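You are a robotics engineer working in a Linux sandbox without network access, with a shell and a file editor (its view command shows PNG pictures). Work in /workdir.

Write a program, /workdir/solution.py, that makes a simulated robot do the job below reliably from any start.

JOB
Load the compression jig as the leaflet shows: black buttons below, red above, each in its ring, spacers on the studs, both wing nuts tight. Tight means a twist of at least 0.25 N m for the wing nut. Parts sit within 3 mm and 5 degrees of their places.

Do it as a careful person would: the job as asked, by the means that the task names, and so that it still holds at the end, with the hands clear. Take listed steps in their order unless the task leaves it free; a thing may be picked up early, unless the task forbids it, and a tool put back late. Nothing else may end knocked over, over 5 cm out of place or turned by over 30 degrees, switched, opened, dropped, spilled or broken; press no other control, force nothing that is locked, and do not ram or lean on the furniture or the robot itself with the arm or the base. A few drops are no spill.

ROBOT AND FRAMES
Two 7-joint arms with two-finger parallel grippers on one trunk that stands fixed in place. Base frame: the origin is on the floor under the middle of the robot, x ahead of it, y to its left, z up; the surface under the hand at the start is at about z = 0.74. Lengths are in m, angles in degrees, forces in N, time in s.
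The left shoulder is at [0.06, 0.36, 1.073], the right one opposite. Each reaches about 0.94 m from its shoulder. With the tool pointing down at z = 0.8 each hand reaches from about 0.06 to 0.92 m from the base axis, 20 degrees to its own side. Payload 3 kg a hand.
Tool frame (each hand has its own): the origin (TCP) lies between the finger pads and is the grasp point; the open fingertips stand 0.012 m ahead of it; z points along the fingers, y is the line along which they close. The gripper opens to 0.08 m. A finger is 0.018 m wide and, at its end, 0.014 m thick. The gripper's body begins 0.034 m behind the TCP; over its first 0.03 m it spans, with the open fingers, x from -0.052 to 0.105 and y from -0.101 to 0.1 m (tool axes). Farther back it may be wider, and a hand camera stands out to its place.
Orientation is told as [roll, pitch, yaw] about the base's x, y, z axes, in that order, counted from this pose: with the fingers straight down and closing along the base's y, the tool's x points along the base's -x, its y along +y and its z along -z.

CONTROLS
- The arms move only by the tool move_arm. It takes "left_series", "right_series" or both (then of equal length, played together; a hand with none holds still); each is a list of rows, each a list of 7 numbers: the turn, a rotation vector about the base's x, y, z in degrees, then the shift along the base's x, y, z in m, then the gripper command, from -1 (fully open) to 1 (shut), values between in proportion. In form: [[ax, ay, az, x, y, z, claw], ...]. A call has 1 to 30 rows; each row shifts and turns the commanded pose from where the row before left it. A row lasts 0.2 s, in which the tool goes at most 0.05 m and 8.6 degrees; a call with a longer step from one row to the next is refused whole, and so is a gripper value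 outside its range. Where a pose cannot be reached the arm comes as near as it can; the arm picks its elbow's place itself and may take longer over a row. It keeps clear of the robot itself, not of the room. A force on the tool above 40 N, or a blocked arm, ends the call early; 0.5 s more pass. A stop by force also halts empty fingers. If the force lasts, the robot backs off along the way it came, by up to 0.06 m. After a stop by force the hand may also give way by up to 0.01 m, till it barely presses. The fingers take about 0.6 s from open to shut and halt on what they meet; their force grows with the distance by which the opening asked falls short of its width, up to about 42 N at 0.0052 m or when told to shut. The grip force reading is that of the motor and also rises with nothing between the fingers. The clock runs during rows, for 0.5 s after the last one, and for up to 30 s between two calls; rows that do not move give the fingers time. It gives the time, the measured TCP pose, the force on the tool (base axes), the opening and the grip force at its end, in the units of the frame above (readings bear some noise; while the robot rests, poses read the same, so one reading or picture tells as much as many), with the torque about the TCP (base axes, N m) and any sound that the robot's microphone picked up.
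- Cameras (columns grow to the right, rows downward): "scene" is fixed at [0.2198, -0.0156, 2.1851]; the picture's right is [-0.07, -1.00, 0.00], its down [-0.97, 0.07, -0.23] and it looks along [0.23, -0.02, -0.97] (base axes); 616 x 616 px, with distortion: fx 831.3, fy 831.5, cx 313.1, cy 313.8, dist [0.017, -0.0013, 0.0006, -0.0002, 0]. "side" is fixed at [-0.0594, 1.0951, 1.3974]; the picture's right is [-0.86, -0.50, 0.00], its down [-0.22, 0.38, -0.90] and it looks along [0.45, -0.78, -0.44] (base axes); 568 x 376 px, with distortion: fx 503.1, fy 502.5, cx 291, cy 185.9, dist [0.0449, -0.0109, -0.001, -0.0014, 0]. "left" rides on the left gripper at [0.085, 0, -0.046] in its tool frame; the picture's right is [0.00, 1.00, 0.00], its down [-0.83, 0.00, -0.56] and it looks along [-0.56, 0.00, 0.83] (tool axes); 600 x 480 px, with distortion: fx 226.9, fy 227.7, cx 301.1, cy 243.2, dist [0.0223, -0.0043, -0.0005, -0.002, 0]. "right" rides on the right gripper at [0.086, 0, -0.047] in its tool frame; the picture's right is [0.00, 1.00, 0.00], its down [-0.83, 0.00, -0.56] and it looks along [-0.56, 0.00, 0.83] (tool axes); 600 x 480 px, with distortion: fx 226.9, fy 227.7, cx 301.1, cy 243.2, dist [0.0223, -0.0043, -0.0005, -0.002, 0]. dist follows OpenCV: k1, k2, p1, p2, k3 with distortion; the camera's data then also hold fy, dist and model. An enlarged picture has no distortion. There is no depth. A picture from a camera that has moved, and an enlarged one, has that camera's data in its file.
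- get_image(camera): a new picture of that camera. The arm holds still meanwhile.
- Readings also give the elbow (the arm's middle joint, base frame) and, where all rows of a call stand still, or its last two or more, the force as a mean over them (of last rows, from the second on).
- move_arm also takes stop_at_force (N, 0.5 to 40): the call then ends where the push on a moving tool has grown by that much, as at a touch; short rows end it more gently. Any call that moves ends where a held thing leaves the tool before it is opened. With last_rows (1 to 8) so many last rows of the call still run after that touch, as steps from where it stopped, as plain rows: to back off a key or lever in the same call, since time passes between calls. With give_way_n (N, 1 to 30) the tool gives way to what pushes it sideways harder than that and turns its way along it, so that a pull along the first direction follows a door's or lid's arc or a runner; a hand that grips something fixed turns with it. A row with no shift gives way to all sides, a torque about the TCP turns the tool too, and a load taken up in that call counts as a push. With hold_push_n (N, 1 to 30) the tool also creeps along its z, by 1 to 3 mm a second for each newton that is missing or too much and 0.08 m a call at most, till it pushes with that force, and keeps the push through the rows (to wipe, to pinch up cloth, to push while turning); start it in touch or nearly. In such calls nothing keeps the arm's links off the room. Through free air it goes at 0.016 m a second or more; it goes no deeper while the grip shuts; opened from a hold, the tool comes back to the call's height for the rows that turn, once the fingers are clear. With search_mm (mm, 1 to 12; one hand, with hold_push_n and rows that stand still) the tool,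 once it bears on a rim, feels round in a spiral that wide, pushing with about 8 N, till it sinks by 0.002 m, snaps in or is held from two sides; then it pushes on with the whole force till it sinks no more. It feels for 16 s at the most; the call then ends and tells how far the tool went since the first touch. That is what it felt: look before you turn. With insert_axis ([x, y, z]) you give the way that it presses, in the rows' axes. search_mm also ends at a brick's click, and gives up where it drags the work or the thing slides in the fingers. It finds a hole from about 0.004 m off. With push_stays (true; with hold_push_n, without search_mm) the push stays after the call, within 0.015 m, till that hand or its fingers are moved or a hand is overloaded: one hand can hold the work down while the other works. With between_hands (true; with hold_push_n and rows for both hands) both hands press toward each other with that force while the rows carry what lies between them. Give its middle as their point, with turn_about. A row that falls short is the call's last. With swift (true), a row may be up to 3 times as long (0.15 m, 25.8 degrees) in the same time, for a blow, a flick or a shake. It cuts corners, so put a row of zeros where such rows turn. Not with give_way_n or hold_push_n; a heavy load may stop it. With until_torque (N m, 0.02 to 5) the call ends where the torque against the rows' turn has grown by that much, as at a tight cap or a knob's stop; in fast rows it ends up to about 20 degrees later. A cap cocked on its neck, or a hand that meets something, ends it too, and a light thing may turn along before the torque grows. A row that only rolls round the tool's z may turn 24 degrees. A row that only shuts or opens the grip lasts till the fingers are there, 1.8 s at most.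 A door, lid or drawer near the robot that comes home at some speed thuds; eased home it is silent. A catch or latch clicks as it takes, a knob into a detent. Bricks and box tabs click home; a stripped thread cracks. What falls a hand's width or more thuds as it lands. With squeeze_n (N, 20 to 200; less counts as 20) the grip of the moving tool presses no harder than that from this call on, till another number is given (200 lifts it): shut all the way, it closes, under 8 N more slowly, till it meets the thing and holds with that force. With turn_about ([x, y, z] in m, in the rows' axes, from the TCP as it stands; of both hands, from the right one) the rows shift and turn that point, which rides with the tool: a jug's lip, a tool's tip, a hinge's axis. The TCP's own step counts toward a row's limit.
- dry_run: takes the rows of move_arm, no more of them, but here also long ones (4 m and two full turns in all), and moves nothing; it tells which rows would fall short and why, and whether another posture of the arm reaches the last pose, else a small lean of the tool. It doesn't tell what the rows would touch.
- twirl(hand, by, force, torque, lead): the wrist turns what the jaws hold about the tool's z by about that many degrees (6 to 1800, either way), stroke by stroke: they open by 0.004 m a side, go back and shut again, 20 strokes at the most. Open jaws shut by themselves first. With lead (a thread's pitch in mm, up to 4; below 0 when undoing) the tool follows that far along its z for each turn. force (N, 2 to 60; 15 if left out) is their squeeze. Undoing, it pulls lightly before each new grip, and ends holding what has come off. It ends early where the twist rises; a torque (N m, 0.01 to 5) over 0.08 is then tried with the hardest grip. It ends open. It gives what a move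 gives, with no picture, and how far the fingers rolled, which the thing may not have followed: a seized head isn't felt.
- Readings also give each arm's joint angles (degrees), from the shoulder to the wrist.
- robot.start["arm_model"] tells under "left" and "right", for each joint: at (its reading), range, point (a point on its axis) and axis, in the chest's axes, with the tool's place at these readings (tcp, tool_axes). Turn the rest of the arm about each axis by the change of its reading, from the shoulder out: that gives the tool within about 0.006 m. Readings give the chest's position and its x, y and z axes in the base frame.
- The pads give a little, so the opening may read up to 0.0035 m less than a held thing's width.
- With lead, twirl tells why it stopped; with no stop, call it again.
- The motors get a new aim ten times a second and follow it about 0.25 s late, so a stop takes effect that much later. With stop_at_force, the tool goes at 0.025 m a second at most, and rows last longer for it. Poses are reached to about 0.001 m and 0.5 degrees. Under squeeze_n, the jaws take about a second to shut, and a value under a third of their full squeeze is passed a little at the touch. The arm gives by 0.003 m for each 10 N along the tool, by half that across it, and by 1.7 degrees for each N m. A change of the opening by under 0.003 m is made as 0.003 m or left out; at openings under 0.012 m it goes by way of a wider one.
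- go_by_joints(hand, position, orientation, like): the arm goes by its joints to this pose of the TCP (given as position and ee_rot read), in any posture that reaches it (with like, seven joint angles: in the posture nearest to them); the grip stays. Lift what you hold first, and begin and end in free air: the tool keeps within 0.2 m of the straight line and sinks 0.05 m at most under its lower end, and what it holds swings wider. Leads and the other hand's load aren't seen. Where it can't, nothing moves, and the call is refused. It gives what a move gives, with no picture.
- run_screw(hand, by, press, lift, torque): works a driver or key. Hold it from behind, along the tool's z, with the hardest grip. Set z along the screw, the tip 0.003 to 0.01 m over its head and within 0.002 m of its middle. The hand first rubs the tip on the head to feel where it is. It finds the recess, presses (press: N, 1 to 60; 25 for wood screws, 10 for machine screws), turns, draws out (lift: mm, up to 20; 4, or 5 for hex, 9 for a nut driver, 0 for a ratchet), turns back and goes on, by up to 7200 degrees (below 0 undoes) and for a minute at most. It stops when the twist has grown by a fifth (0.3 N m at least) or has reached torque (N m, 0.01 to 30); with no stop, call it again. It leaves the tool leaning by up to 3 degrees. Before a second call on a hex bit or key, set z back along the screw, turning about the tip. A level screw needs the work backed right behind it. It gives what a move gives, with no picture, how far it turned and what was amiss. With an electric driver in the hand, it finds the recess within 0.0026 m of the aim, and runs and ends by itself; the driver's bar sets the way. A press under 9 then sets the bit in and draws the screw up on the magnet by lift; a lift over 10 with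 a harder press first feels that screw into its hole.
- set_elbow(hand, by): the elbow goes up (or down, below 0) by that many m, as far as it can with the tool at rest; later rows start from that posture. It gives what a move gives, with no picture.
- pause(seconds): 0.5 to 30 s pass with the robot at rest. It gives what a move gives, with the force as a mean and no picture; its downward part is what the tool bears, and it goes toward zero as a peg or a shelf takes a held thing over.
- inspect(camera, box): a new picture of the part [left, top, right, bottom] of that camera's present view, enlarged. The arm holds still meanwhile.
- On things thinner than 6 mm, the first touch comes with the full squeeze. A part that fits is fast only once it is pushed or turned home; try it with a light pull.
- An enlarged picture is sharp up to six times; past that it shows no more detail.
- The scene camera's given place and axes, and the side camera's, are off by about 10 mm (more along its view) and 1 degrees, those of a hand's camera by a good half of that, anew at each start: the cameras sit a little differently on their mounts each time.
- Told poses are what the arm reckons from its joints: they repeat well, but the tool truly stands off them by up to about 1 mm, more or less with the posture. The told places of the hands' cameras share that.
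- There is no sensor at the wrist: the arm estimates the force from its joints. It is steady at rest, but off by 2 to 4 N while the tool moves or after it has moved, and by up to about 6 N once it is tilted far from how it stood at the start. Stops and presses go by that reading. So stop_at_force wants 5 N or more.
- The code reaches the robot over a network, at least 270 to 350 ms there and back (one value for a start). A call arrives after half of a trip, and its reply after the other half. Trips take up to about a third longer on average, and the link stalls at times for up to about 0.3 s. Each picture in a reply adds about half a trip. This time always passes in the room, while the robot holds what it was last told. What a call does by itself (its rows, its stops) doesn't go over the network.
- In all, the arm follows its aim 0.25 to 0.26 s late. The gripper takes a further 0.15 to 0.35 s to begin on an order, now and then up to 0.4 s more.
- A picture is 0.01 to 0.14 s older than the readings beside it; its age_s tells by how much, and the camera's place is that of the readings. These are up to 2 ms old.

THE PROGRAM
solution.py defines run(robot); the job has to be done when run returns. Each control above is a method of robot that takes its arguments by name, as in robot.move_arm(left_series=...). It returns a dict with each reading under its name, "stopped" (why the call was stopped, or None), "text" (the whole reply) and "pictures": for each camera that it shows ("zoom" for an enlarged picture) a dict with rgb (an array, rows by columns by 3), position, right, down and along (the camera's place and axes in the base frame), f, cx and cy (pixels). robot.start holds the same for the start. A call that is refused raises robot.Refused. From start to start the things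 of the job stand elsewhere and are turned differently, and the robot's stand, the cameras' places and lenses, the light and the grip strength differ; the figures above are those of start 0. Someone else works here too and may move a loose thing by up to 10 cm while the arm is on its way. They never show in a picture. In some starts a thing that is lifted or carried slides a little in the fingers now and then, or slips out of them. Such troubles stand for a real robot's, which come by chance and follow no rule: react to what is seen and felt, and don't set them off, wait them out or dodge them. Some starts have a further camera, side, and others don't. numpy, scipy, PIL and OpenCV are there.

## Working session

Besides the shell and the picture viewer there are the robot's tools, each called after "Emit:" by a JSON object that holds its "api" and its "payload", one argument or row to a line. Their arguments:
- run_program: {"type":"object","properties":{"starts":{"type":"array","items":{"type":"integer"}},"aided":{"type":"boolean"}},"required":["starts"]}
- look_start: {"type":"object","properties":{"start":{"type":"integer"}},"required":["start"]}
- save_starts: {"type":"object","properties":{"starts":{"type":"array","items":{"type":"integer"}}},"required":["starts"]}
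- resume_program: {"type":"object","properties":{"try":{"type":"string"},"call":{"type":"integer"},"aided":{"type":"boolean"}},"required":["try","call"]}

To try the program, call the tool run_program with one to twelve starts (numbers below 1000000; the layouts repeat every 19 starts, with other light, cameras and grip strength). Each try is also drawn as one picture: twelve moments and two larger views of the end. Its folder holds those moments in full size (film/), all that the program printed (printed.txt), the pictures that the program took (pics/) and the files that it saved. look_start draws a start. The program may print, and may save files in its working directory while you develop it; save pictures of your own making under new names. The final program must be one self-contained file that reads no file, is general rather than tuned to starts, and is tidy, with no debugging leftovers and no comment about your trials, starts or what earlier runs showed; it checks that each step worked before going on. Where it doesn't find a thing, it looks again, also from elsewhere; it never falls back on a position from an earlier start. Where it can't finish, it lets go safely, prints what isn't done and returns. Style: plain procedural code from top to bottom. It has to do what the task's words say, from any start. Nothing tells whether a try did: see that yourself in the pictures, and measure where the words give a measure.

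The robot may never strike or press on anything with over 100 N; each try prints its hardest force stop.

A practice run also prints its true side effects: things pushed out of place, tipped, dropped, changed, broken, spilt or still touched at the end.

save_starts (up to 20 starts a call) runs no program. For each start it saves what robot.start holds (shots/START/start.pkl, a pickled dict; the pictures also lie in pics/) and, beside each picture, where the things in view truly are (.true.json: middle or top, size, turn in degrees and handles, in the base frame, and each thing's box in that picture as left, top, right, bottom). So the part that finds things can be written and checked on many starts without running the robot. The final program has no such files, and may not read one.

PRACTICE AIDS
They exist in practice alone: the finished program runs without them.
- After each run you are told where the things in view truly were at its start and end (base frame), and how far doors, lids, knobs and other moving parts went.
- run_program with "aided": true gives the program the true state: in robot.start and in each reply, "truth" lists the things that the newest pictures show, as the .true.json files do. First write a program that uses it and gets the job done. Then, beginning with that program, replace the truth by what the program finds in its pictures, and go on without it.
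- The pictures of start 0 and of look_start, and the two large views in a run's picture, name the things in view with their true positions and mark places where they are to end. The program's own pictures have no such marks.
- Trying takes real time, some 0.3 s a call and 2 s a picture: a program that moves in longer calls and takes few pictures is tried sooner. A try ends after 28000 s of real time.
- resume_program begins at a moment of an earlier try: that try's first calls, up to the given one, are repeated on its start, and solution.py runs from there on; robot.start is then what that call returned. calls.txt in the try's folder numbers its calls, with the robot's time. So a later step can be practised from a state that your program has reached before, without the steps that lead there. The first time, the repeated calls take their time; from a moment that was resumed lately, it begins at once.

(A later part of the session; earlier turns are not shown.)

```bash
cd /workdir; cat src/a_head* src/b_arm* src/c_shapes*
```

```text
"""Loads the compression jig in the leaflet's order: spacers, black buttons, middle plate,
spacers, red buttons, top plate, wing nuts.

Lengths are in m and angles in degrees. Things are found with the hand cameras: first as
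blobs on a map of the bench, then exactly, by fitting their shapes' edges to close pictures.
"""
from functools import reduce
from itertools import product
from types import SimpleNamespace

import cv2
import numpy as np
from scipy.optimize import least_squares
from scipy.spatial import ConvexHull, cKDTree
from scipy.spatial.transform import Rotation

BENCH = 0.74
TRAVEL_Z = BENCH + 0.115
UP = np.array([0.0, 0.0, 1.0])
HANDS = ("right", "left")
SIDE = {"right": -1, "left": 1}
FINGERS_DOWN = np.diag([-1.0, 1.0, -1.0])


# ---------------------------------------------------------------- moving the arms
# A stance is the tool's x, y, z, roll, tilt and yaw. A positive tilt raises the hand's camera.

def turn(degrees):
    return Rotation.from_rotvec(np.radians(degrees)).as_matrix()


def wrap(angle, period=360.0):
    return (angle + period / 2) % period - period / 2


def heading(vector):
    return np.degrees(np.arctan2(vector[1], vector[0]))


def towards(angle):
    return np.array([np.cos(np.radians(angle)), np.sin(np.radians(angle)), 0.0])


def apart(a, b):
    """The level distance between two places."""
    return np.hypot(a[0] - b[0], a[1] - b[1])


def order(s, name, **arguments):
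    reply = getattr(s.robot, name)(**arguments)
    if "left_position" in reply:
        s.now = reply
    return reply


def reading(s, hand):
    return np.r_[s.now[hand + "_position"], s.now[hand + "_ee_rot"]]


def tool_pose(stance):
    return stance[:3], Rotation.from_euler("xyz", stance[3:], degrees=True).as_matrix() @ FINGERS_DOWN


def stance_for(pose):
    return np.r_[pose[0], Rotation.from_matrix(pose[1] @ FINGERS_DOWN).as_euler("xyz", degrees=True)]


def at_height(stance, z):
    return np.r_[stance[:2], z, stance[3:]]


def easy_yaw(s, hand, place):
    """The yaw at which the last joint stands in the middle of its range."""
    return heading(place[:3] - s.shoulder[hand]) - 45 * SIDE[hand]


def wrist_turn(s, hand, stance):
    return wrap(stance[5] - easy_yaw(s, hand, stance))


def wrist_of(stance, source):
    """The middle of the wrist and the axis that it bends about, if the forearm comes from the source."""
    finger = tool_pose(stance)[1][:, 2]
    flange = stance[:3] - 0.207 * finger
    axis = np.cross(finger, flange - source)
    axis /= np.linalg.norm(axis)
    return flange + 0.088 * np.cross(finger, axis), axis


def spare_reach(s, hand, stance):
    """How far the arm is from being fully stretched or folded; below 0 where it cannot get there."""
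    span = np.linalg.norm(wrist_of(stance, s.shoulder[hand])[0] - s.shoulder[hand])
    return min(0.714 - span, span - 0.24)


def reachable(s, hand, stance):
    return abs(wrist_turn(s, hand, stance)) <= 140 and spare_reach(s, hand, stance) >= 0


def within_reach(s, hand, stance):
    """The stance, shifted toward the middle of the arm's reach as far as it needs."""
    stance = np.array(stance, float)
    while spare_reach(s, hand, stance) < 0 and abs(apart(stance, s.shoulder[hand]) - 0.55) > 0.01:
        outward = towards(heading(stance[:3] - s.shoulder[hand]))
        stance[:3] += 0.004 * outward * np.sign(0.55 - apart(stance, s.shoulder[hand]))
    return stance


def between(s, hand, a, b, step):
    """The stances from a to b, a row apart, with the wrist turning the way its range allows."""
    change = b - a
    change[5] = wrap(easy_yaw(s, hand, b) - easy_yaw(s, hand, a)) + wrist_turn(s, hand, b) - wrist_turn(s, hand, a)
    count = int(max(np.linalg.norm(change[:3]) / step, np.abs(change[3:]).sum() / 8)) + 1
    return [a + change * k / count for k in range(1, count + 1)]


def stepped(pose, row):
    return pose[0] + row[3:], turn(row[:3]) @ pose[1]


def play(s, hand, rows, **options):
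    """Plays rows of turn and shift at the hand's present opening; tells why it stopped, if it did.
    The readings are noisier than the arm, so the stance follows the rows and only large differences count in full."""
    claw = 1 - s.opening[hand] / 0.04
    for first in range(0, len(rows), 30):
        series = rows[first:first + 30]
        reply = order(s, "move_arm", **{hand + "_series": [[*map(float, row), claw] for row in series]}, **options)
        aim = stance_for(reduce(stepped, series, tool_pose(s.stance[hand])))
        off = reading(s, hand) - aim
        off[3:] = wrap(off[3:])
        limit = np.array([0.001] * 3 + [0.7] * 3)
        s.stance[hand] = aim + off * np.where(np.abs(off) > limit, 1, 0.2)
        if reply["stopped"] or (np.abs(off) > 5 * limit).any():
            return reply["stopped"] or "the arm fell short"
    return None


def move(s, hand, stances, step=0.045, **options):
    """Goes through the stances in straight legs; tells why it stopped, if it did."""
    last, rows = s.stance[hand], []
    pose = tool_pose(last)
    for target in stances:
        for last in between(s, hand, last, target, step):
            twist = Rotation.from_matrix(tool_pose(last)[1] @ pose[1].T).as_rotvec(degrees=True)
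            rows.append(np.r_[twist.round(1), (last[:3] - pose[0]).round(4)])
            pose = stepped(pose, rows[-1])
    return play(s, hand, rows + [np.zeros(6)], **options)


def travel(s, hand, target, step=0.04):
    """Rises, crosses over everything on the bench and comes down to the target."""
    here = s.stance[hand]
    start, end = (at_height(stance, max(stance[2], TRAVEL_Z)) for stance in (here, target))
    crossing = [within_reach(s, hand, stance) for stance in between(s, hand, start, end, step)]
    return move(s, hand, [start] * int(here[2] < TRAVEL_Z - 0.002) + crossing + [target] * int(target[2] < TRAVEL_Z))


def set_jaws(s, hand, opening):
    """Opens or shuts the jaws and tells the opening that they came to."""
    s.opening[hand] = opening
    play(s, hand, [np.zeros(6)] * 2)
    return s.now[hand + "_width"]


def park(s, hand):
    place = np.array([0.45, 0.6 * SIDE[hand], 1.05])
    if np.linalg.norm(s.stance[hand][:3] - place) > 0.02:
        travel(s, hand, np.r_[place, 0, 0, easy_yaw(s, hand, place)])


def make_way(s, hand):
    """Parks the other arm."""
    park(s, HANDS[hand == HANDS[0]])


# ---------------------------------------------------------------- shapes
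# A shape has edges (rows of point, direction and a flag for painted lines), rods (upright
# cylinders, whose outline depends on the viewpoint), solids (convex sets of planes) and a skin
# of points. A pose is the middle of a thing's underside and the matrix of its axes.

def straight(a, b, spacing=0.003):
    count = int(np.linalg.norm(b - a) / spacing) + 1
    points = a + np.outer((np.arange(count) + 0.5) / count, b - a)
    return np.c_[points, np.tile((b - a) / np.linalg.norm(b - a), (count, 1)), np.zeros(count)]


def circle(x, z, radius, painted=False):
    angle = np.linspace(0, 2 * np.pi, 6 + int(radius / 0.0004), endpoint=False)
    cos, sin, one = np.cos(angle), np.sin(angle), np.ones(len(angle))
    return np.c_[x + radius * cos, radius * sin, z * one, -sin, cos, 0 * one, painted * one]


def marks(*edges):
    return SimpleNamespace(edges=list(edges), rods=[], solids=[], skin=[])


def convex(points):
    return np.unique(ConvexHull(points).equations.round(7), axis=0)


def cylinder(x, radius, low, high, bevel=0.0002):
    rims = [circle(x, z, radius - 0.0001) for z in (low + bevel, high - bevel)]
    skin = [circle(x, z, radius)[::2] for z in np.linspace(low, high, 2 + int((high - low) / 0.008))]
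    return SimpleNamespace(edges=rims, rods=[(x, radius, low + bevel, high - bevel)], solids=[convex(np.vstack([rim[::2, :3] for rim in rims]))], skin=skin)


def prism(near, far):
    near, far = np.array(near), np.array(far)
    edges = [straight(a, b) for a, b in [*zip(near, np.roll(near, 1, 0)), *zip(far, np.roll(far, 1, 0)), *zip(near, far)]]
    return SimpleNamespace(edges=edges, rods=[], solids=[convex(np.vstack([near, far]))], skin=edges)


def slab(length, width, low, high, bevel):
    corners = ((1, 1), (1, -1), (-1, -1), (-1, 1))
    block = prism([(x * length / 2, y * width / 2, low) for x, y in corners],
                  [(x * (length / 2 - bevel), y * (width / 2 - bevel), high) for x, y in corners])
    block.skin = block.skin + [straight(np.array([-length / 2, y, high]), np.array([length / 2, y, high]), 0.008)
                               for y in np.arange(0.006 - width / 2, width / 2, 0.012)]
    return block


def joined(*pieces):
    return SimpleNamespace(edges=np.vstack([e for p in pieces for e in p.edges]), rods=[r for p in pieces for r in p.rods],
                           solids=[c for p in pieces for c in p.solids], skin=np.vstack([k for p in pieces for k in p.skin])[:, :3])


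def rings(z):
    return marks(*[circle(x, z, RING_RADIUS, painted=True) for x in RINGS])


def wing(side):
    corners = ((0.008, 0.0016), (0.015, 0.0041), (0.0209, 0.014), (0.0197, 0.021), (0.0121, 0.021), (0.0074, 0.011))
    return prism(*[[(side * x, y, z) for x, z in corners] for y in (-0.0018, 0.0018)])


STUDS = (-0.0665, 0.0665)
RINGS = (0.0, -0.035, 0.035)
RING_RADIUS, BASE_TOP, STUD_TOP, REST_TOP = 0.01582, 0.018, 0.073, 0.014
HEIGHT = {"spacer": 0.0094, "black": 0.0125, "red": 0.0125, "middle": 0.008, "top": 0.008, "nut": 0.021}
WIDTH = {"spacer": 0.022, "black": 0.029, "red": 0.029, "middle": 0.048, "top": 0.048, "nut": 0.018}
PLATES, BUTTONS = ("middle", "top"), ("black", "red")
PLATE = [slab(0.166, 0.048, 0, 0.008, 0.0004), marks(*[circle(x, 0.008, 0.0048) for x in STUDS])]
SHAPES = {
    "jig": joined(slab(0.1796, 0.0696, 0.002, BASE_TOP, 0.0005), rings(BASE_TOP),
                  *[cylinder(x, 0.0039, BASE_TOP, 0.071) for x in STUDS], marks(*[circle(x, STUD_TOP, 0.003) for x in STUDS])),
    "spacer": joined(cylinder(0, 0.011, 0, 0.0094), marks(circle(0, 0.0094, 0.005), circle(0, 0, 0.005))),
    "black": joined(cylinder(0, 0.0145, 0, 0.0125, 0.001)),
    "red": joined(cylinder(0, 0.0145, 0, 0.0125, 0.001)),
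    "middle": joined(*PLATE, rings(0.008)),
    "top": joined(*PLATE),
    "nut": joined(cylinder(0, 0.009, 0, 0.011, 0.0003), wing(1), wing(-1), marks(circle(0, 0.011, 0.0042), circle(0, 0, 0.0042))),
}


def upright(x, y, z, yaw=0.0):
    return np.array([x, y, z]), turn([0, 0, yaw])


def spot(pose, local):
    return pose[0] + np.asarray(local) @ pose[1].T


def chained(outer, inner):
    return spot(outer, inner[0]), outer[1] @ inner[1]


def inverse(pose):
    return -pose[0] @ pose[1], pose[1].T


def nudged(pose, change):
    """The pose shifted and turned along its own axes."""
    return spot(pose, change[:3]), pose[1] @ turn(change[3:])


def lean(pose):
    return np.degrees(np.arccos(np.clip(pose[1][2, 2], -1, 1)))


def placed_solids(solids, pose):
    return [np.c_[c[:, :3] @ pose[1].T, c[:, 3] - c[:, :3] @ pose[1].T @ pose[0]] for c in solids]


def placed_shape(shape, pose):
    """A shape as a piece of a larger one; its rods are left out."""
    edges = np.c_[spot(pose, shape.edges[:, :3]), shape.edges[:, 3:6] @ pose[1].T, shape.edges[:, 6]]
    return SimpleNamespace(edges=[edges], rods=[], solids=placed_solids(shape.solids, pose), skin=[spot(pose, shape.skin)])


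def hand_boxes(opening):
    """The palm, camera, wrist and fingers as boxes (lowest and highest corner) in the tool's frame."""
    half = opening / 2
    boxes = [((-0.021, -0.102, -0.065), (0.021, 0.102, -0.034)), ((-0.032, -0.102, -0.105), (0.032, 0.102, -0.055)),
             ((-0.053, -0.04, -0.1), (-0.02, 0.04, -0.044)), ((0.02, -0.014, -0.1), (0.108, 0.014, -0.0485)),
             ((-0.055, -0.055, -0.25), (0.055, 0.055, -0.1))]
    for reach, thick, low, high in ((0.009, 0.014, -0.007, 0.012), (0.011, 0.027, -0.034, -0.007)):
        boxes += [((-reach, half, low), (reach, half + thick, high)), ((-reach, -half - thick, low), (reach, -half, high))]
    return np.array(boxes)


def box_solid(low, high):
    return np.c_[np.vstack([np.eye(3), -np.eye(3)]), np.r_[-high, low]]


def unhidden(points, eye, solids):
    """Which points have a free line of sight to the eye."""
    free = np.ones(len(points), bool)
    for planes in solids:
        outside = points @ planes[:, :3].T + planes[:, 3] + 0.0003
        rate = (eye - points) @ planes[:, :3].T + 1e-12
        crossing = -outside / rate
        enter = np.where(rate < 0, crossing, 0).max(1, initial=0)
        leave = np.where(rate > 0, crossing, 1).min(1, initial=1)
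        free &= enter >= leave
    return free
```

```bash
cd /workdir; cat src/d_fit* src/e_find*
```

```text
# ---------------------------------------------------------------- pictures and edge fitting

def told_camera(picture):
    left, _, right = np.linalg.svd(np.array([picture["right"], picture["down"], picture["along"]]).T)
    return np.array(picture["position"]), left @ right


def as_view(s, hand, picture):
    """A picture with its corrected camera, its shade of white and the hand's own parts that block it."""
    rgb, told = picture["rgb"].astype(np.float32), told_camera(picture)
    tool = chained(told, inverse(s.told_mount[hand]))
    screens = [box_solid(low - 0.001, high + 0.001) for low, high in hand_boxes(s.now[hand + "_width"])[[0, 5, 6, 7, 8]]]
    some = rgb[::4, ::4].reshape(-1, 3)
    return SimpleNamespace(
        hand=hand, rgb=rgb, told=told, camera=nudged(told, s.mount_error[hand]), screens=placed_solids(screens, tool),
        focal=np.array([picture["f"], picture.get("fy", picture["f"])]), centre=np.array([picture["cx"], picture["cy"]]),
        dist=picture.get("dist", np.zeros(5)), white=np.median(some[some.min(1) >= np.percentile(some.min(1), 65)], axis=0),
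        strength=None)


def snap(s, hand, points=None, margin=0.015, finest=0.00028):
    """A new view from a hand's camera; enlarged to the given points, if there are any, but no pixel under finest."""
    if points is None:
        return as_view(s, hand, order(s, "get_image", camera=hand)["pictures"][hand])
    camera = nudged(chained(tool_pose(s.stance[hand]), s.told_mount[hand]), s.mount_error[hand])
    lens = s.lens[hand]
    frame, pixels = np.array(lens.rgb.shape[1::-1]), project(lens, points, camera)
    size = np.linalg.norm(points.mean(0) - camera[0]) / lens.focal[0]
    low, high = np.clip(pixels.min(0) - margin / size, 0, frame), np.clip(pixels.max(0) + margin / size, 0, frame)
    extent = frame * np.clip(((high - low) / frame).max(), min(finest / size, 0.9), 1)
    corner = np.clip((low + high - extent) / 2, 0, frame - extent)
    box = [int(value) for value in np.r_[corner, corner + extent]]
    return as_view(s, hand, order(s, "inspect", camera=hand, box=box)["pictures"]["zoom"])


def project(view, points, camera=None):
    """The pixels of points; those far out of the field of view get pixels outside the picture."""
    eye, axes = camera or view.camera
    local = (points - eye) @ axes
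    depth = np.maximum(local[..., 2], 1e-4)
    x, y = np.clip(local[..., 0] / depth, -1.7, 1.7), np.clip(local[..., 1] / depth, -1.7, 1.7)
    k1, k2, p1, p2 = view.dist[:4]
    r2 = x * x + y * y
    gain = 1 + k1 * r2 + k2 * r2 * r2 + 2 * p1 * y + 2 * p2 * x
    return np.stack([x * gain + p2 * r2, y * gain + p1 * r2], -1) * view.focal + view.centre


def in_picture(view, pixels, border=4):
    return ((pixels > border) & (pixels < np.array(view.rgb.shape[1::-1]) - 1 - border)).all(-1)


def sample(image, pixels):
    pixels = pixels.astype(np.float32)
    return cv2.remap(image, pixels[..., 0], pixels[..., 1], cv2.INTER_LINEAR, borderMode=cv2.BORDER_REPLICATE)


def seen_edges(view, shape, pose, screens):
    """The edge points of a thing that show in the view: in its own frame, with their normals in the picture."""
    edges = [shape.edges]
    eye = (view.camera[0] - pose[0]) @ pose[1]
    for x, radius, low, high in shape.rods:
        away = np.hypot(eye[0] - x, eye[1])
        for side in (-1, 1) if away > radius else ():
            angle = np.arctan2(eye[1], eye[0] - x) + side * np.arccos(radius / away)
            foot = np.array([x + radius * np.cos(angle), radius * np.sin(angle), low])
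            edges.append(straight(foot, foot + UP * (high - low), 0.002))
    edges = np.vstack(edges)
    edges = edges[unhidden(edges[:, :3], eye, shape.solids)]
    points = spot(pose, edges[:, :3])
    pixels = project(view, points)
    along = project(view, spot(pose, edges[:, :3] + 1e-4 * edges[:, 3:6])) - pixels
    normals = along[:, ::-1] * [1, -1] / (np.linalg.norm(along, axis=1, keepdims=True) + 1e-12)
    keep = in_picture(view, pixels) & unhidden(points, view.camera[0], view.screens + screens)
    return edges[keep, :3], normals[keep], edges[keep, 6] > 0


def edge_strength(view):
    """Maps from 0 to 1 for eight directions of steps in colour, then for eight of dark lines."""
    if view.strength is None:
        smooth = cv2.GaussianBlur(view.rgb, (0, 0), 1.0)
        grey = smooth.mean(2)
        level = cv2.GaussianBlur(grey, (0, 0), 3) + 20
        gx, gy = (cv2.Sobel(smooth, cv2.CV_32F, *d, scale=1 / 8) for d in ((1, 0), (0, 1)))
        xx, xy, yy = (gx * gx).mean(2), (gx * gy).mean(2), (gy * gy).mean(2)
        hxx, hxy, hyy = (cv2.Sobel(grey, cv2.CV_32F, *d, scale=1 / 4) for d in ((2, 0), (1, 1), (0, 2)))
        steps, lines = [], []
        for angle in np.arange(8) * np.pi / 8:
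            cc, cs, ss = (np.float32(v) for v in (np.cos(angle) ** 2, np.sin(2 * angle), np.sin(angle) ** 2))
            across = np.maximum(cc * xx + cs * xy + ss * yy, 0)
            steps.append(np.sqrt(across) - np.sqrt(np.maximum(xx + yy - across, 0)))
            across = cc * hxx + cs * hxy + ss * hyy
            lines.append(2 * (across - np.abs(hxx + hyy - across)))
        contrast = np.maximum(np.array(steps + lines), 0) / level
        view.strength = contrast ** 2 / (contrast ** 2 + 0.02 ** 2)
    return view.strength


def pixel_size(view, point):
    return max((point - view.camera[0]) @ view.camera[1][:, 2], 0.03) / view.focal[0]


def rough_fits(views, shape, poses, screens, span, step):
    """Tries each pose at level shifts of up to span; gives the shifted poses, best first."""
    ticks = np.arange(-round(span / step), round(span / step) + 1) * step
    shifts = np.array(list(product(ticks, ticks, [0.0])))
    scores = np.zeros((len(poses), len(shifts)))
    for view in views:
        size = 2 * int(0.4 * step / pixel_size(view, poses[0][0]) + 0.5) + 1
        maps = np.array([cv2.blur(cv2.dilate(m, np.ones((size, size))), (3, 3)) for m in edge_strength(view)])
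        for score, pose in zip(scores, poses):
            points, normals, painted = seen_edges(view, shape, pose, screens)
            layer = np.round(np.arctan2(normals[:, 1], normals[:, 0]) * 8 / np.pi).astype(int) % 8 + 8 * painted
            pixels = project(view, spot(pose, points) + shifts[:, None])
            u, v = np.clip(np.round(pixels).astype(int), 0, np.array(maps.shape[:0:-1]) - 1).transpose(2, 0, 1)
            score += (maps[layer, v, u] * in_picture(view, pixels)).sum(1) / (len(points) + 10)
    return [(poses[k][0] + shifts[scores[k].argmax()], poses[k][1]) for k in np.argsort(-scores.max(1))]


def nearest_edges(view, pixels, normals, painted, reach, line_width):
    """For each pixel the offset along its normal to the best edge within reach, and that edge's contrast."""
    gap = int(np.clip(round(2 * line_width), 3, 10))
    ticks = np.arange(-2 * reach - gap, 2 * reach + gap + 1) / 2
    middle = pixels[:, None] + ticks[None, :, None] * normals[:, None]
    along = normals[:, None, ::-1] * [1, -1]
    profile = sum(sample(view.rgb, middle + k * along) for k in (-1.5, 0, 1.5)) / 3
    profile = np.stack([cv2.GaussianBlur(np.ascontiguousarray(profile[..., c]), (7, 1), 1.3) for c in range(3)], -1)
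    grey = profile.mean(2)
    step = np.sqrt(((np.roll(profile, -1, 1) - np.roll(profile, 1, 1)) ** 2).mean(2))
    line = (np.roll(grey, gap, 1) + np.roll(grey, -gap, 1)) / 2 - grey
    contrast = np.where(painted[:, None], line / 2, step)[:, gap:-gap] / (grey.mean(1, keepdims=True) + 20)
    ticks = ticks[gap:-gap]
    peaks = (contrast[:, 1:-1] >= contrast[:, :-2]) & (contrast[:, 1:-1] > contrast[:, 2:])
    merit = peaks * np.minimum(contrast[:, 1:-1], 0.04 + contrast[:, 1:-1] / 4) * np.exp(-(ticks[1:-1] / reach) ** 2)
    best, rows = merit.argmax(1) + 1, np.arange(len(pixels))
    before, top, after = (contrast[rows, best + k] for k in (-1, 0, 1))
    offset = ticks[best] + np.clip(0.25 * (before - after) / np.minimum(before - 2 * top + after, -1e-9), -0.25, 0.25)
    return offset, top * (merit.max(1) > 0)


def edge_misses(view, shape, pose, screens, reach):
    """For a thing's seen edge points: their place, normal, pixel, offset to the picture's edge and trust in it."""
    points, normals, painted = seen_edges(view, shape, pose, screens)
    pixels = project(view, spot(pose, points))
    if not len(points):
        return points, normals, painted, pixels, np.zeros(0), np.zeros(0)
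    offset, contrast = nearest_edges(view, pixels, normals, painted, reach, 0.0012 / pixel_size(view, pose[0]))
    return points, normals, painted, pixels, offset, np.clip(contrast / 0.012 - 0.5, 0, 1)


def fine_fit(views, shape, start, screens, slack):
    """Moves a pose onto the pictures' edges; slack is how far it may be off along and about its own axes.
    Gives the pose and the share of the shape's edges that the pictures confirm."""
    change, slack = np.zeros(6), np.asarray(slack)
    for reach in (6, 4, 3, 2, 2):
        pose, columns = nudged(start, change), []
        for view in views:
            points, normals, painted, pixels, offset, trust = edge_misses(view, shape, pose, screens, reach)
            slopes = [((project(view, spot(nudged(start, change + d), points)) - pixels) * normals).sum(1) * 1e3
                      for d in np.diag(slack * 1e-3)]
            scale = np.full(len(points), max(0.6, 0.00025 / pixel_size(view, pose[0])))
            columns.append(np.array([painted, offset, trust, scale, *slopes]))
        painted, offset, trust, scale, *slopes = np.hstack(columns)
        slopes, move_by = np.array(slopes).T, np.zeros(6)
        for spread in (reach / 2, reach / 3, 0, 0):
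            weight = trust * (1 + 2 * painted) / (1 + ((offset - slopes @ move_by) / np.maximum(spread, scale)) ** 2)
            weighted = slopes.T * weight / (4 * scale) ** 2
            move_by = np.linalg.solve(weighted @ slopes + np.eye(6), weighted @ offset - change / slack)
        change += move_by * slack
    agreed = trust * (np.abs(offset - slopes @ move_by) < 1.7 * scale)
    return nudged(start, change), agreed.sum() / (len(agreed) + 5)


def fit(views, shape, poses, screens, slack, span=0.006, step=0.0015):
    """The best fit near any of the poses, and how well it is confirmed."""
    starts = rough_fits(views, shape, poses, screens, span, step)[:3]
    return max((fine_fit(views, shape, start, screens, slack) for start in starts), key=lambda found: found[1])


# ---------------------------------------------------------------- colours and maps of the bench

CELL = 0.002
GRID = np.dstack(np.meshgrid(np.arange(0.14, 1.16, CELL), np.arange(-0.72, 0.72, CELL), indexing="ij"))


def ramp(value, zero, one):
    return np.clip((value - zero) / (one - zero), 0, 1)


def tints(colours):
    """How much colours, given as shares of white, look like a red button, the top plate, a spacer or none of them."""
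    red, green, blue = np.moveaxis(np.log(colours + 0.04), -1, 0)
    shares = {"red": ramp(red - green, 0.4, 0.7), "top": ramp(blue - red, 0.35, 0.6)}
    shares["spacer"] = ramp(green - blue, 0.2, 0.5) * (1 - shares["red"])
    return shares, 1 - np.max(list(shares.values()), axis=0)


def colour_agrees(view, kind, pose, screens):
    skin = SHAPES[kind].skin
    points = spot(pose, skin.mean(0) + 0.75 * (skin - skin.mean(0)))
    pixels = project(view, points)
    pixels = pixels[in_picture(view, pixels) & unhidden(points, view.camera[0], view.screens + screens)]
    if len(pixels) < 5:
        return False
    colour = np.median(sample(view.rgb, pixels[None])[0], axis=0) / view.white
    shares, plain = tints(colour)
    return shares.get(kind, plain) > 0.4 and (kind != "black" or colour.mean() < 0.55)


def disc(radius):
    count = round(radius / CELL)
    return (np.hypot(*np.mgrid[-count:count + 1, -count:count + 1]) <= count + 0.3).astype(np.uint8)


def averaged(image, kernel):
    return cv2.filter2D(image.astype(np.float32), -1, kernel / kernel.sum())


def cell(place):
    return tuple(np.clip(np.round((place[:2] - GRID[0, 0]) / CELL).astype(int), 0, np.array(GRID.shape[:2]) - 1))


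def flattened(view, z):
    """The view as a map of the level z: its colours as shares of white, and which cells it shows."""
    points = np.dstack([GRID, np.full(GRID.shape[:2], z)])
    pixels, coarse = project(view, points), points[::3, ::3]
    free = unhidden(coarse.reshape(-1, 3), view.camera[0], view.screens).reshape(coarse.shape[:2])
    free = cv2.resize(cv2.erode(free.astype(np.uint8), np.ones((7, 7))), GRID.shape[1::-1])
    blur = 0.3 * CELL * view.focal[0] / (view.camera[0][2] - z)
    return sample(cv2.GaussianBlur(view.rgb, (0, 0), blur), pixels) / view.white, in_picture(view, pixels) & (free > 0)


def likeness(view, z):
    """Maps of how much each cell looks like each sort of thing, and the weight of the view at each cell."""
    colours, shown = flattened(view, z)
    grey = colours.mean(2)
    around = cv2.morphologyEx(cv2.blur(np.where(shown, grey, 0), (3, 3)), cv2.MORPH_CLOSE, np.ones((31, 31)))
    maps, plain = tints(colours)
    maps["black"] = plain * ramp(grey / np.clip(around, 0.7, 1.3), 0.5, 0.35)
    maps["nut"] = (plain - maps["black"]) * ramp(grey / np.maximum(around, 0.6), 0.92, 0.75)
    maps["bench"] = plain - maps["black"] - maps["nut"]
    eye = view.camera[0]
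    slant = np.linalg.norm(GRID - eye[:2], axis=2) / (eye[2] - z)
    return maps, shown / (1 + slant ** 2) ** 3


def merged_maps(views, z):
    """The views' likeness maps as a weighted mean, and which cells any of them shows."""
    each = [likeness(view, z) for view in views]
    total = sum(weight for _, weight in each)
    return {key: sum(maps[key] * weight for maps, weight in each) / (total + 1e-9) for key in each[0][0]}, total > 0


def bench_top(maps):
    """The largest stretch of bare bench, with the things on it."""
    bare = cv2.morphologyEx((maps["bench"] > 0.6).astype(np.uint8), cv2.MORPH_OPEN, disc(0.01))
    outlines, _ = cv2.findContours(bare, cv2.RETR_EXTERNAL, cv2.CHAIN_APPROX_SIMPLE)
    return cv2.drawContours(np.zeros_like(bare), [max(outlines, key=cv2.contourArea)], 0, 1, -1) > 0


def depth_inside(region):
    return cv2.distanceTransform(region.astype(np.uint8), cv2.DIST_L2, 5) * CELL


def clutter_points(maps, shown, top, parts):
    """Points on the plates' rest and on what stands at the back, where the leaflet leans away from the robot.
    What lies close to the given points of parts is left out."""
    border = (np.cumsum(top, axis=0) > 20) & ~top & shown & (depth_inside(~top) < 0.012)
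    feet, blue = (places[cKDTree(parts[:, :2]).query(places)[0] > 0.014]
                  for places in (GRID[::4, ::4][border[::4, ::4]], GRID[::3, ::3][(top & (maps["top"] > 0.6))[::3, ::3]]))
    layers = [(feet + [0.6 * z, 0], z) for z in np.arange(0.005, 0.2, 0.015)] + [(blue, 0.005)]
    return np.vstack([np.c_[places, np.full(len(places), BENCH + z)] for places, z in layers])


def peaks(score, least, spacing):
    """The places and scores of a map's peaks, highest first."""
    score, found = score.astype(np.float32), []
    while score.max() > least:
        row, column = np.unravel_index(score.argmax(), score.shape)
        found.append((GRID[row, column], float(score[row, column])))
        cv2.circle(score, (int(column), int(row)), round(spacing / CELL), 0, -1)
    return found


def blob_scores(maps, kind):
    """How much each cell looks like the middle of a small part."""
    radius = 0.012 if kind == "nut" else WIDTH[kind] / 2 - 0.002
    surround = disc(0.032) - np.pad(disc(0.022), 5)
    return averaged(maps[kind], disc(radius)) - averaged(maps[kind], surround) - 0.4 * averaged(1 - maps["bench"], surround)


def ring_rows(view, height=0.02):
    """Where a view shows three rings in a row: place, yaw and score, best first."""
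    colours, shown = flattened(view, BENCH + height)
    grey = colours.mean(2)
    lines = ramp(cv2.morphologyEx(grey, cv2.MORPH_BLACKHAT, np.ones((5, 5))) / (grey + 0.1), 0, 0.12) * shown
    radius = np.hypot(*np.mgrid[-10:11, -10:11]) * CELL
    ring = averaged(lines, np.exp(-((radius - RING_RADIUS) / 0.0015) ** 2)) - averaged(lines, disc(0.011))
    yaws = np.arange(0, 180, 3)
    rows = np.array([np.min([np.roll(ring, np.round(towards(yaw)[:2] * x / CELL).astype(int), (0, 1)) for x in RINGS], axis=0)
                     for yaw in yaws])
    return [(place, yaws[rows[(slice(None), *cell(place))].argmax()], score) for place, score in peaks(rows.max(0), 0.3, 0.06)]


def blue_bars(maps):
    """Where the maps show something blue of about a plate's size: place and yaw."""
    blue = cv2.morphologyEx((maps["top"] > 0.5).astype(np.uint8), cv2.MORPH_CLOSE, disc(0.006))
    outlines, _ = cv2.findContours(cv2.morphologyEx(blue, cv2.MORPH_OPEN, disc(0.018)), cv2.RETR_EXTERNAL, cv2.CHAIN_APPROX_NONE)
    found = []
    for outline in outlines:
        (x, y), sides, angle = cv2.minAreaRect(GRID[outline[:, 0, 1], outline[:, 0, 0]].astype(np.float32))
        if 0.12 < max(sides) < 0.21 and min(sides) < 0.085:
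            found.append((np.array([x, y]), angle + 90 * (sides[1] > sides[0])))
    return found
```

```bash
cd /workdir; cat src/f_look*
```

```text
# ---------------------------------------------------------------- finding things

LEVEL = [0.005, 0.005, 0.0002, 0.1, 0.1, 4]
FREE = [0.005, 0.005, 0.005, 8, 8, 8]
SURE = 0.55


def stacked(s):
    """The jig and the parts on it, as kinds and poses."""
    return [("jig", s.jig)] + [(seat.kind, chained(s.jig, seat.filled)) for seat in s.seats if seat.filled]


def stack_shape(s):
    """The jig with the parts on it, as one shape. The nuts, which turn, are not part of it."""
    parts = [placed_shape(SHAPES[seat.kind], seat.filled) for seat in s.seats if seat.filled and seat.kind != "nut"]
    stack = joined(placed_shape(SHAPES["jig"], upright(0, 0, 0)), *parts)
    stack.rods = SHAPES["jig"].rods
    return stack


def solids_of(things):
    return [solid for kind, pose in things for solid in placed_solids(SHAPES[kind].solids, pose)]


def skins_of(things):
    return np.vstack([spot(pose, SHAPES[kind].skin) for kind, pose in things])


def loose_part(kind, pose):
    return SimpleNamespace(kind=kind, pose=pose, tries=0, misses=0)


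def others(s, thing=None):
    return stacked(s) + [(other.kind, other.pose) for other in s.loose if other is not thing]


def covers(kind, pose, place, margin):
    """Whether a thing's outline, widened by the margin, takes in a place."""
    local = (np.r_[place[:2], pose[0][2]] - pose[0]) @ pose[1]
    return bool((np.abs(local[:2]) < np.abs(SHAPES[kind].skin[:, :2]).max(0) + margin).all())


def middle_of(thing):
    return spot(thing.pose, SHAPES[thing.kind].skin.mean(0))


def lies_on_jig(s, thing):
    return any(covers("jig", s.jig, point, -0.002) for point in spot(thing.pose, SHAPES[thing.kind].skin[::5]))


def turned_about(pose, angles):
    return [(pose[0], turn([0, 0, angle]) @ pose[1]) for angle in angles]


def views_of_bench(s, shift):
    views = []
    for hand in HANDS:
        make_way(s, hand)
        for x, y in ((0.47, 0.26), (0.68, 0.34), (0.66, 0.06)):
            travel(s, hand, within_reach(s, hand, [x + shift[0], (y + shift[1]) * SIDE[hand], 1.08, 0, 14, 0]))
            views.append(snap(s, hand))
    return views


def ringed_things(views):
    """The best sightings of the empty jig and of the middle plate."""
    best = {}
    for view in views:
        for place, yaw, score in ring_rows(view)[:3]:
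            fits = {kind: fit([view], SHAPES[kind], [upright(*place, BENCH + z, yaw) for z in levels], [], FREE, 0.012, 0.003)
                    for kind, levels in (("jig", [0]), ("middle", [0, REST_TOP]))}
            kind = max(fits, key=lambda name: fits[name][1])
            if fits[kind][1] + score > best.get(kind, (None, 0.75))[1]:
                best[kind] = upright(*place, BENCH + REST_TOP * (kind == "middle"), yaw), fits[kind][1] + score
    return {kind: pose for kind, (pose, _) in best.items()}


def calibrate(s, hand, kind, pose):
    """Finds how the camera sits on the hand from four views of a row of rings; tells whether they agreed."""
    make_way(s, hand)
    sideways, sightings = towards(heading(pose[0] - s.shoulder[hand]) + 90), []
    for swing, offset in ((-120, 0.03), (-40, -0.03), (40, 0.03), (120, -0.03)):
        place = np.r_[pose[0][:2], BENCH + 0.135] + offset * sideways
        travel(s, hand, within_reach(s, hand, np.r_[place, 0, 0, easy_yaw(s, hand, place) + swing]))
        view = snap(s, hand, spot(pose, SHAPES[kind].skin), 0.03)
        guesses = [nudged(pose, [0, 0, z, 0, 0, yaw]) for z in (0, -0.01, 0.01) for yaw in (0, -4, 4)]
        seen, quality = fit([view], SHAPES[kind], guesses, [], [0.01, 0.01, 0.01, 2, 2, 3], 0.032, 0.002)
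        points, normals, painted, pixels, miss, trust = edge_misses(view, SHAPES[kind], seen, [], 2)
        if quality < 0.4 or trust[painted].sum() < 60:
            return False
        sightings.append((view, points[painted], normals[painted], (pixels + normals * miss[:, None])[painted], trust[painted]))
    slack = np.r_[[0.006] * 3, [0.6] * 3, 0.03, 0.03, 0.0001, 0.001, 0.001, 5, ([0.0003] * 3 + [0.1] * 3) * len(sightings)]

    def misses(scaled):
        mount, target, *wobbles = (scaled * slack).reshape(-1, 6)
        off = [((project(view, spot(nudged(pose, target), points), nudged(nudged(view.told, mount), wobble)) - pixels) * normals).sum(1) * trust
               for (view, points, normals, pixels, trust), wobble in zip(sightings, wobbles)]
        return np.concatenate([scaled, 2 * np.concatenate(off)])

    solved = least_squares(misses, np.zeros(len(slack)), loss="soft_l1")
    if np.abs(solved.x[12:]).max() > 3 or solved.fun.std() > 0.7:
        return False
    s.mount_error[hand] = solved.x[:6] * slack[:6]
    return True


def get_bearings(s):
    """Finds the jig, calibrates both hands' cameras and lists the parts."""
    waiting = list(HANDS[::-1])
    for shift in s.rng.uniform(-0.05, 0.05, (4, 2)) * np.arange(4).clip(0, 1)[:, None]:
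        views = views_of_bench(s, shift)
        ringed = ringed_things(views)
        if "jig" not in ringed:
            continue
        s.jig = ringed["jig"]
        for hand in list(waiting):
            kind = min(ringed, key=lambda name: abs(apart(ringed[name][0], s.shoulder[hand]) - 0.55) + 0.05 * (name != "jig"))
            if calibrate(s, hand, kind, ringed[kind]):
                waiting.remove(hand)
        if not waiting:
            for view in views:
                view.camera = nudged(view.told, s.mount_error[view.hand])
            return take_stock(s, views)
    raise RuntimeError("the jig was not found, or the cameras could not be calibrated on it")


def place_jig(s, views, span=0.006, held=()):
    """Fits the jig near where it last was; tells whether it is there. Its load helps where the view is hidden or far."""
    wide = span > 0.03
    guesses = turned_about(s.jig, range(-45, 46, 5) if wide else (0, -3, 3))
    shape, screens = (stack_shape(s), held) if held or span > 0.02 else (SHAPES["jig"], stacked(s)[1:])
    pose, quality = fit(views, shape, guesses, solids_of(screens), LEVEL, span, 0.004 if wide else 0.0015 + span / 20)
    if quality < 0.4:
        return False
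    s.jig = upright(*pose[0][:2], BENCH, heading(pose[1][:, 0]))
    return True


def nearest_views(views, place):
    """The two views that show a place best."""
    showing = [view for view in views if in_picture(view, project(view, place), 40)
               and unhidden(place[None], view.camera[0], view.screens)[0]]
    return sorted(showing or views, key=lambda view: apart(view.camera[0], place))[:2]


def strays(s, views, kind):
    """Sightings of a small part on the jig, away from the filled seats of its kind."""
    local, found = (GRID - s.jig[0][:2]) @ s.jig[1][:2, :2], []
    deck = max([seat.place[2] + HEIGHT[seat.kind] for seat in s.seats if seat.filled and seat.kind in PLATES], default=BASE_TOP)
    for z in {deck} if kind == "nut" else {deck, BASE_TOP}:
        maps, _ = merged_maps(views, BENCH + z + 0.007)
        free = (np.abs(local) < ([0.08, 0.021] if kind == "nut" else [0.1, 0.045])).all(2)
        for seat in s.seats:
            if seat.filled and seat.kind == kind:
                free &= np.linalg.norm(local - seat.place[:2], axis=2) > WIDTH[kind] / 2 + (0.015 if kind == "nut" else 0.005)
        share = averaged(free * (1 - maps["top"] if kind == "nut" else maps[kind]), disc(WIDTH[kind] / 2 - 0.001))
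        found += [(upright(*place, BENCH + z), score) for place, score in peaks(share, 0.45, WIDTH[kind])]
    return found


def plate_sightings(s, views, maps, kind):
    """Level poses where the views may show a plate. One that was dropped may lie higher, also on the jig."""
    guesses = blue_bars(maps) if kind == "top" else [row[:2] for view in views for row in ring_rows(view)[:2]]
    heights = [REST_TOP, 0]
    if kind in s.dropped:
        near = nearest_views(views, s.jig[0])
        heights += [0.03, 0.045, 0.06, STUD_TOP]
        guesses.append((s.jig[0][:2], heading(s.jig[1][:, 0])))
        for z in (0.045, 0.07):
            guesses += blue_bars(merged_maps(near, BENCH + z)[0]) if kind == "top" else [row[:2] for view in near for row in ring_rows(view, z)[:2]]
    return [fit(nearest_views(views, np.r_[place, BENCH]), SHAPES[kind], [upright(*place, BENCH + z, yaw) for z in heights], [],
                FREE if kind in s.dropped else LEVEL, 0.018, 0.003) for place, yaw in guesses]


def sightings(s, views, maps, kind):
    """Poses where the views may show a loose part of a kind, with their scores."""
    if kind in PLATES:
        found, blocking = plate_sightings(s, views, maps, kind), [("jig", s.jig)] * (kind not in s.dropped)
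    else:
        found = [(upright(*place, BENCH), score) for place, score in peaks(blob_scores(maps, kind), 0.25, WIDTH[kind] * 0.9)]
        blocking = [other for other in others(s) if other[0] == "jig" or kind == "nut"]
    found = [(pose, score) for pose, score in found if min(apart(pose[0], s.shoulder[hand]) for hand in HANDS) < 0.95
             and not any(covers(*other, pose[0], 0.012 if kind == "nut" else 0.003) for other in blocking)]
    if kind in s.dropped and kind not in PLATES:
        found += strays(s, nearest_views(views, s.jig[0]), kind)
    return found


def take_stock(s, views):
    """Lists the loose parts, the clutter and the bare places that the views show."""
    if not place_jig(s, nearest_views(views, s.jig[0]), 0.024):
        place_jig(s, nearest_views(views, s.jig[0]), 0.12)
    maps, shown = merged_maps(views, BENCH + 0.008)
    top = bench_top(maps)
    s.inland, s.bare, beyond = depth_inside(top), depth_inside(top & (maps["bench"] > 0.6)), depth_inside(~top)
    s.loose = []
    for kind in (*PLATES, *BUTTONS, "spacer", "nut"):
        wanted = sum(seat.kind == kind and not seat.filled for seat in s.seats)
        found = sightings(s, views, maps, kind) if wanted else []
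        doubt = [np.interp(beyond[cell(pose[0])], (0, 0.002, 0.012, 0.035), (0, 0.1, 0.1, 0.4))
                 + 0.3 * sum(k == kind and apart(p, pose[0]) < 0.012 for k, p in s.blanks) for pose, _ in found]
        for rank in np.argsort([less - score for less, (_, score) in zip(doubt, found)]):
            pose, score = found[rank]
            listed = any(other.kind == kind and covers(kind, other.pose, pose[0], 0.012 if kind == "nut" else 0.003) for other in s.loose)
            if wanted and score - doubt[rank] > 0.15 and not listed:
                s.loose.append(loose_part(kind, pose))
                wanted -= 1
    s.clutter = clutter_points(maps, shown, top, skins_of(others(s)))


def survey(s):
    take_stock(s, views_of_bench(s, s.rng.uniform(-0.04, 0.04, 2)))


def lookout(s, hand, place, yaw, z=TRAVEL_Z):
    """A stance from which the camera sees a place; beyond reach, one that faces it."""
    stance = np.r_[place[:2], z, 0, 0, yaw]
    if spare_reach(s, hand, stance) < -0.03:
        stance[5] = heading(place - s.shoulder[hand]) + wrap(yaw - heading(place - s.shoulder[hand])) / 3
    stance = within_reach(s, hand, stance)
    stance[5] = easy_yaw(s, hand, stance) + np.clip(wrist_turn(s, hand, stance), -138, 138)
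    return stance


def resting_poses(kind, place, yaw, levels):
    """The ways a part may lie at a place, on any of the levels."""
    if kind in PLATES:
        turns = [turn([0, 0, yaw + a]) @ turn([0, t, 0]) @ turn([r, 0, 0])
                 for a, t, r in product((0, -6, 6), (0, 10, -10, 20, -20), (0, 15, -15, 30, -30, 50, -50))]
    elif kind == "nut":
        turns = [turn([0, 0, a]) @ turn([r, 0, 0]) @ turn([0, 0, spin])
                 for r, spin in ((0, 0), (180, 0), (122, 0), (90, 20), (90, -20), (45, 0)) for a in range(0, 360 if r % 180 else 180, 15)]
    else:
        turns = [np.eye(3)] + [turn([0, 0, a]) @ turn([r, 0, 0]) for r in (30, 60, 90) for a in range(0, 360 if r < 90 else 180, 30)]
    skin = SHAPES[kind].skin
    return [(np.r_[place[:2] - (axes @ skin.mean(0))[:2], z - (skin @ axes[2]).min()], axes) for axes in turns for z in levels]


def examine(s, hand, thing):
    """Fits a part's pose from where the hand is and, unless it plainly stands upright, from a second side too."""
    kind, place = thing.kind, middle_of(thing)
    screens = solids_of([other for other in others(s, thing) if apart(other[1][0], place) < 0.15])
    views = [snap(s, hand, spot(thing.pose, SHAPES[kind].skin), 0.03)]
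    if lean(thing.pose) < 3:
        angles = range(0, 180, 12) if kind == "nut" else (0, -4, 4) if kind in PLATES else [0]
        level = upright(*thing.pose[0], heading(thing.pose[1][:, 0]))
        pose, quality = fit(views, SHAPES[kind], turned_about(level, angles), screens, LEVEL, 0.015)
        if quality > 0.65 and colour_agrees(views[0], kind, pose, screens):
            thing.pose = pose
            return True
    here = s.stance[hand]
    travel(s, hand, lookout(s, hand, place, here[5] - 100 * np.sign(wrist_turn(s, hand, here))))
    views.append(snap(s, hand, spot(thing.pose, SHAPES[kind].skin), 0.03))
    near = obstacles(s, thing, place, 0.1 if kind in PLATES else 0.035)
    levels = np.arange(BENCH, min(near[:, 2].max(initial=BENCH), BENCH + STUD_TOP) + 0.004, 0.007)
    guesses = resting_poses(kind, place, heading(thing.pose[1][:, 0]), levels)
    rough = rough_fits(views, SHAPES[kind], guesses, screens, 0.02, 0.004 if kind in PLATES else 0.002)[:4]
    changes = list(product([0], [0], (0, -0.003, 0.003), (0, -7, 7), (0, -4, 4), (0, -3, 3)))
    pose, quality = fit(views, SHAPES[kind], [nudged(pose, change) for pose in rough for change in changes], screens, FREE, 0.004, 0.001)
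    if quality < SURE or not any(colour_agrees(view, kind, pose, screens) for view in views):
        return False
    thing.pose = pose
    return True


def check_stack(s):
    """Looks at the jig from above; a part of the open level that is not in its place counts as loose again."""
    hand = s.hand
    for swings in ([0], [50, -50], [50, -50]):
        make_way(s, hand)
        across, views = heading(s.jig[1][:, 1]), []
        yaw = min((across, across + 180), key=lambda angle: abs(wrap(angle - easy_yaw(s, hand, s.jig[0]))))
        for swing in swings:
            travel(s, hand, lookout(s, hand, s.jig[0], yaw + swing, TRAVEL_Z + 0.025))
            views.append(snap(s, hand, spot(s.jig, SHAPES["jig"].skin)))
        if place_jig(s, views):
            misses = [seat for seat in open_level(s) if not check_seat(s, views, seat)]
            if not misses or len(views) > 1:
                for seat in misses:
                    s.loose.insert(0, loose_part(seat.kind, chained(s.jig, seat.filled)))
                    s.dropped.add(seat.kind)
                    seat.filled = None
                s.checked = True
                return
        elif len(views) > 1:
            survey(s)
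    raise RuntimeError("the jig is not seen any more")


def open_level(s):
    """The filled seats that no plate covers."""
    filled = [seat for seat in s.seats if seat.filled]
    floor = max([seat.place[2] for seat in filled if seat.kind in PLATES], default=0)
    return [seat for seat in filled if seat.place[2] >= floor and seat.kind != "nut"]


def check_seat(s, views, seat):
    """Measures where a placed part sits and tells whether that is close enough. Its height shows only in two views."""
    screens = solids_of([("jig", s.jig)] + [(other.kind, chained(s.jig, other.filled)) for other in s.seats if other.filled and other is not seat])
    rises, slack = ([0], [0.003, 0.003, 0.0003, 0.3, 0.3, 2]) if len(views) == 1 else ((0, 0.003, 0.006), [0.003, 0.003, 0.002, 2, 2, 2])
    pose, quality = fit(views, SHAPES[seat.kind], [chained(s.jig, upright(*(seat.place + rise * UP))) for rise in rises], screens, slack)
    if quality < SURE + 0.1 * (len(views) == 1) or not colour_agrees(views[0], seat.kind, pose, screens):
        return False
    seat.filled = chained(inverse(s.jig), pose)
    return sits_well(seat, seat.filled)


def sits_well(seat, pose):
    """Whether a part with this pose on the jig is in its place; a nut may still stand high on its stud."""
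    off, limit = pose[0] - seat.place, 0.0016 if seat.kind in BUTTONS else 0.0025
    askew = seat.kind in PLATES and max(abs(wrap(heading(pose[1][:, 0]), 180)), lean(pose)) > 2
    return np.hypot(*off[:2]) < limit and abs(off[2]) < (0.012 if seat.kind == "nut" else 0.0018) and lean(pose) < 5 and not askew
```

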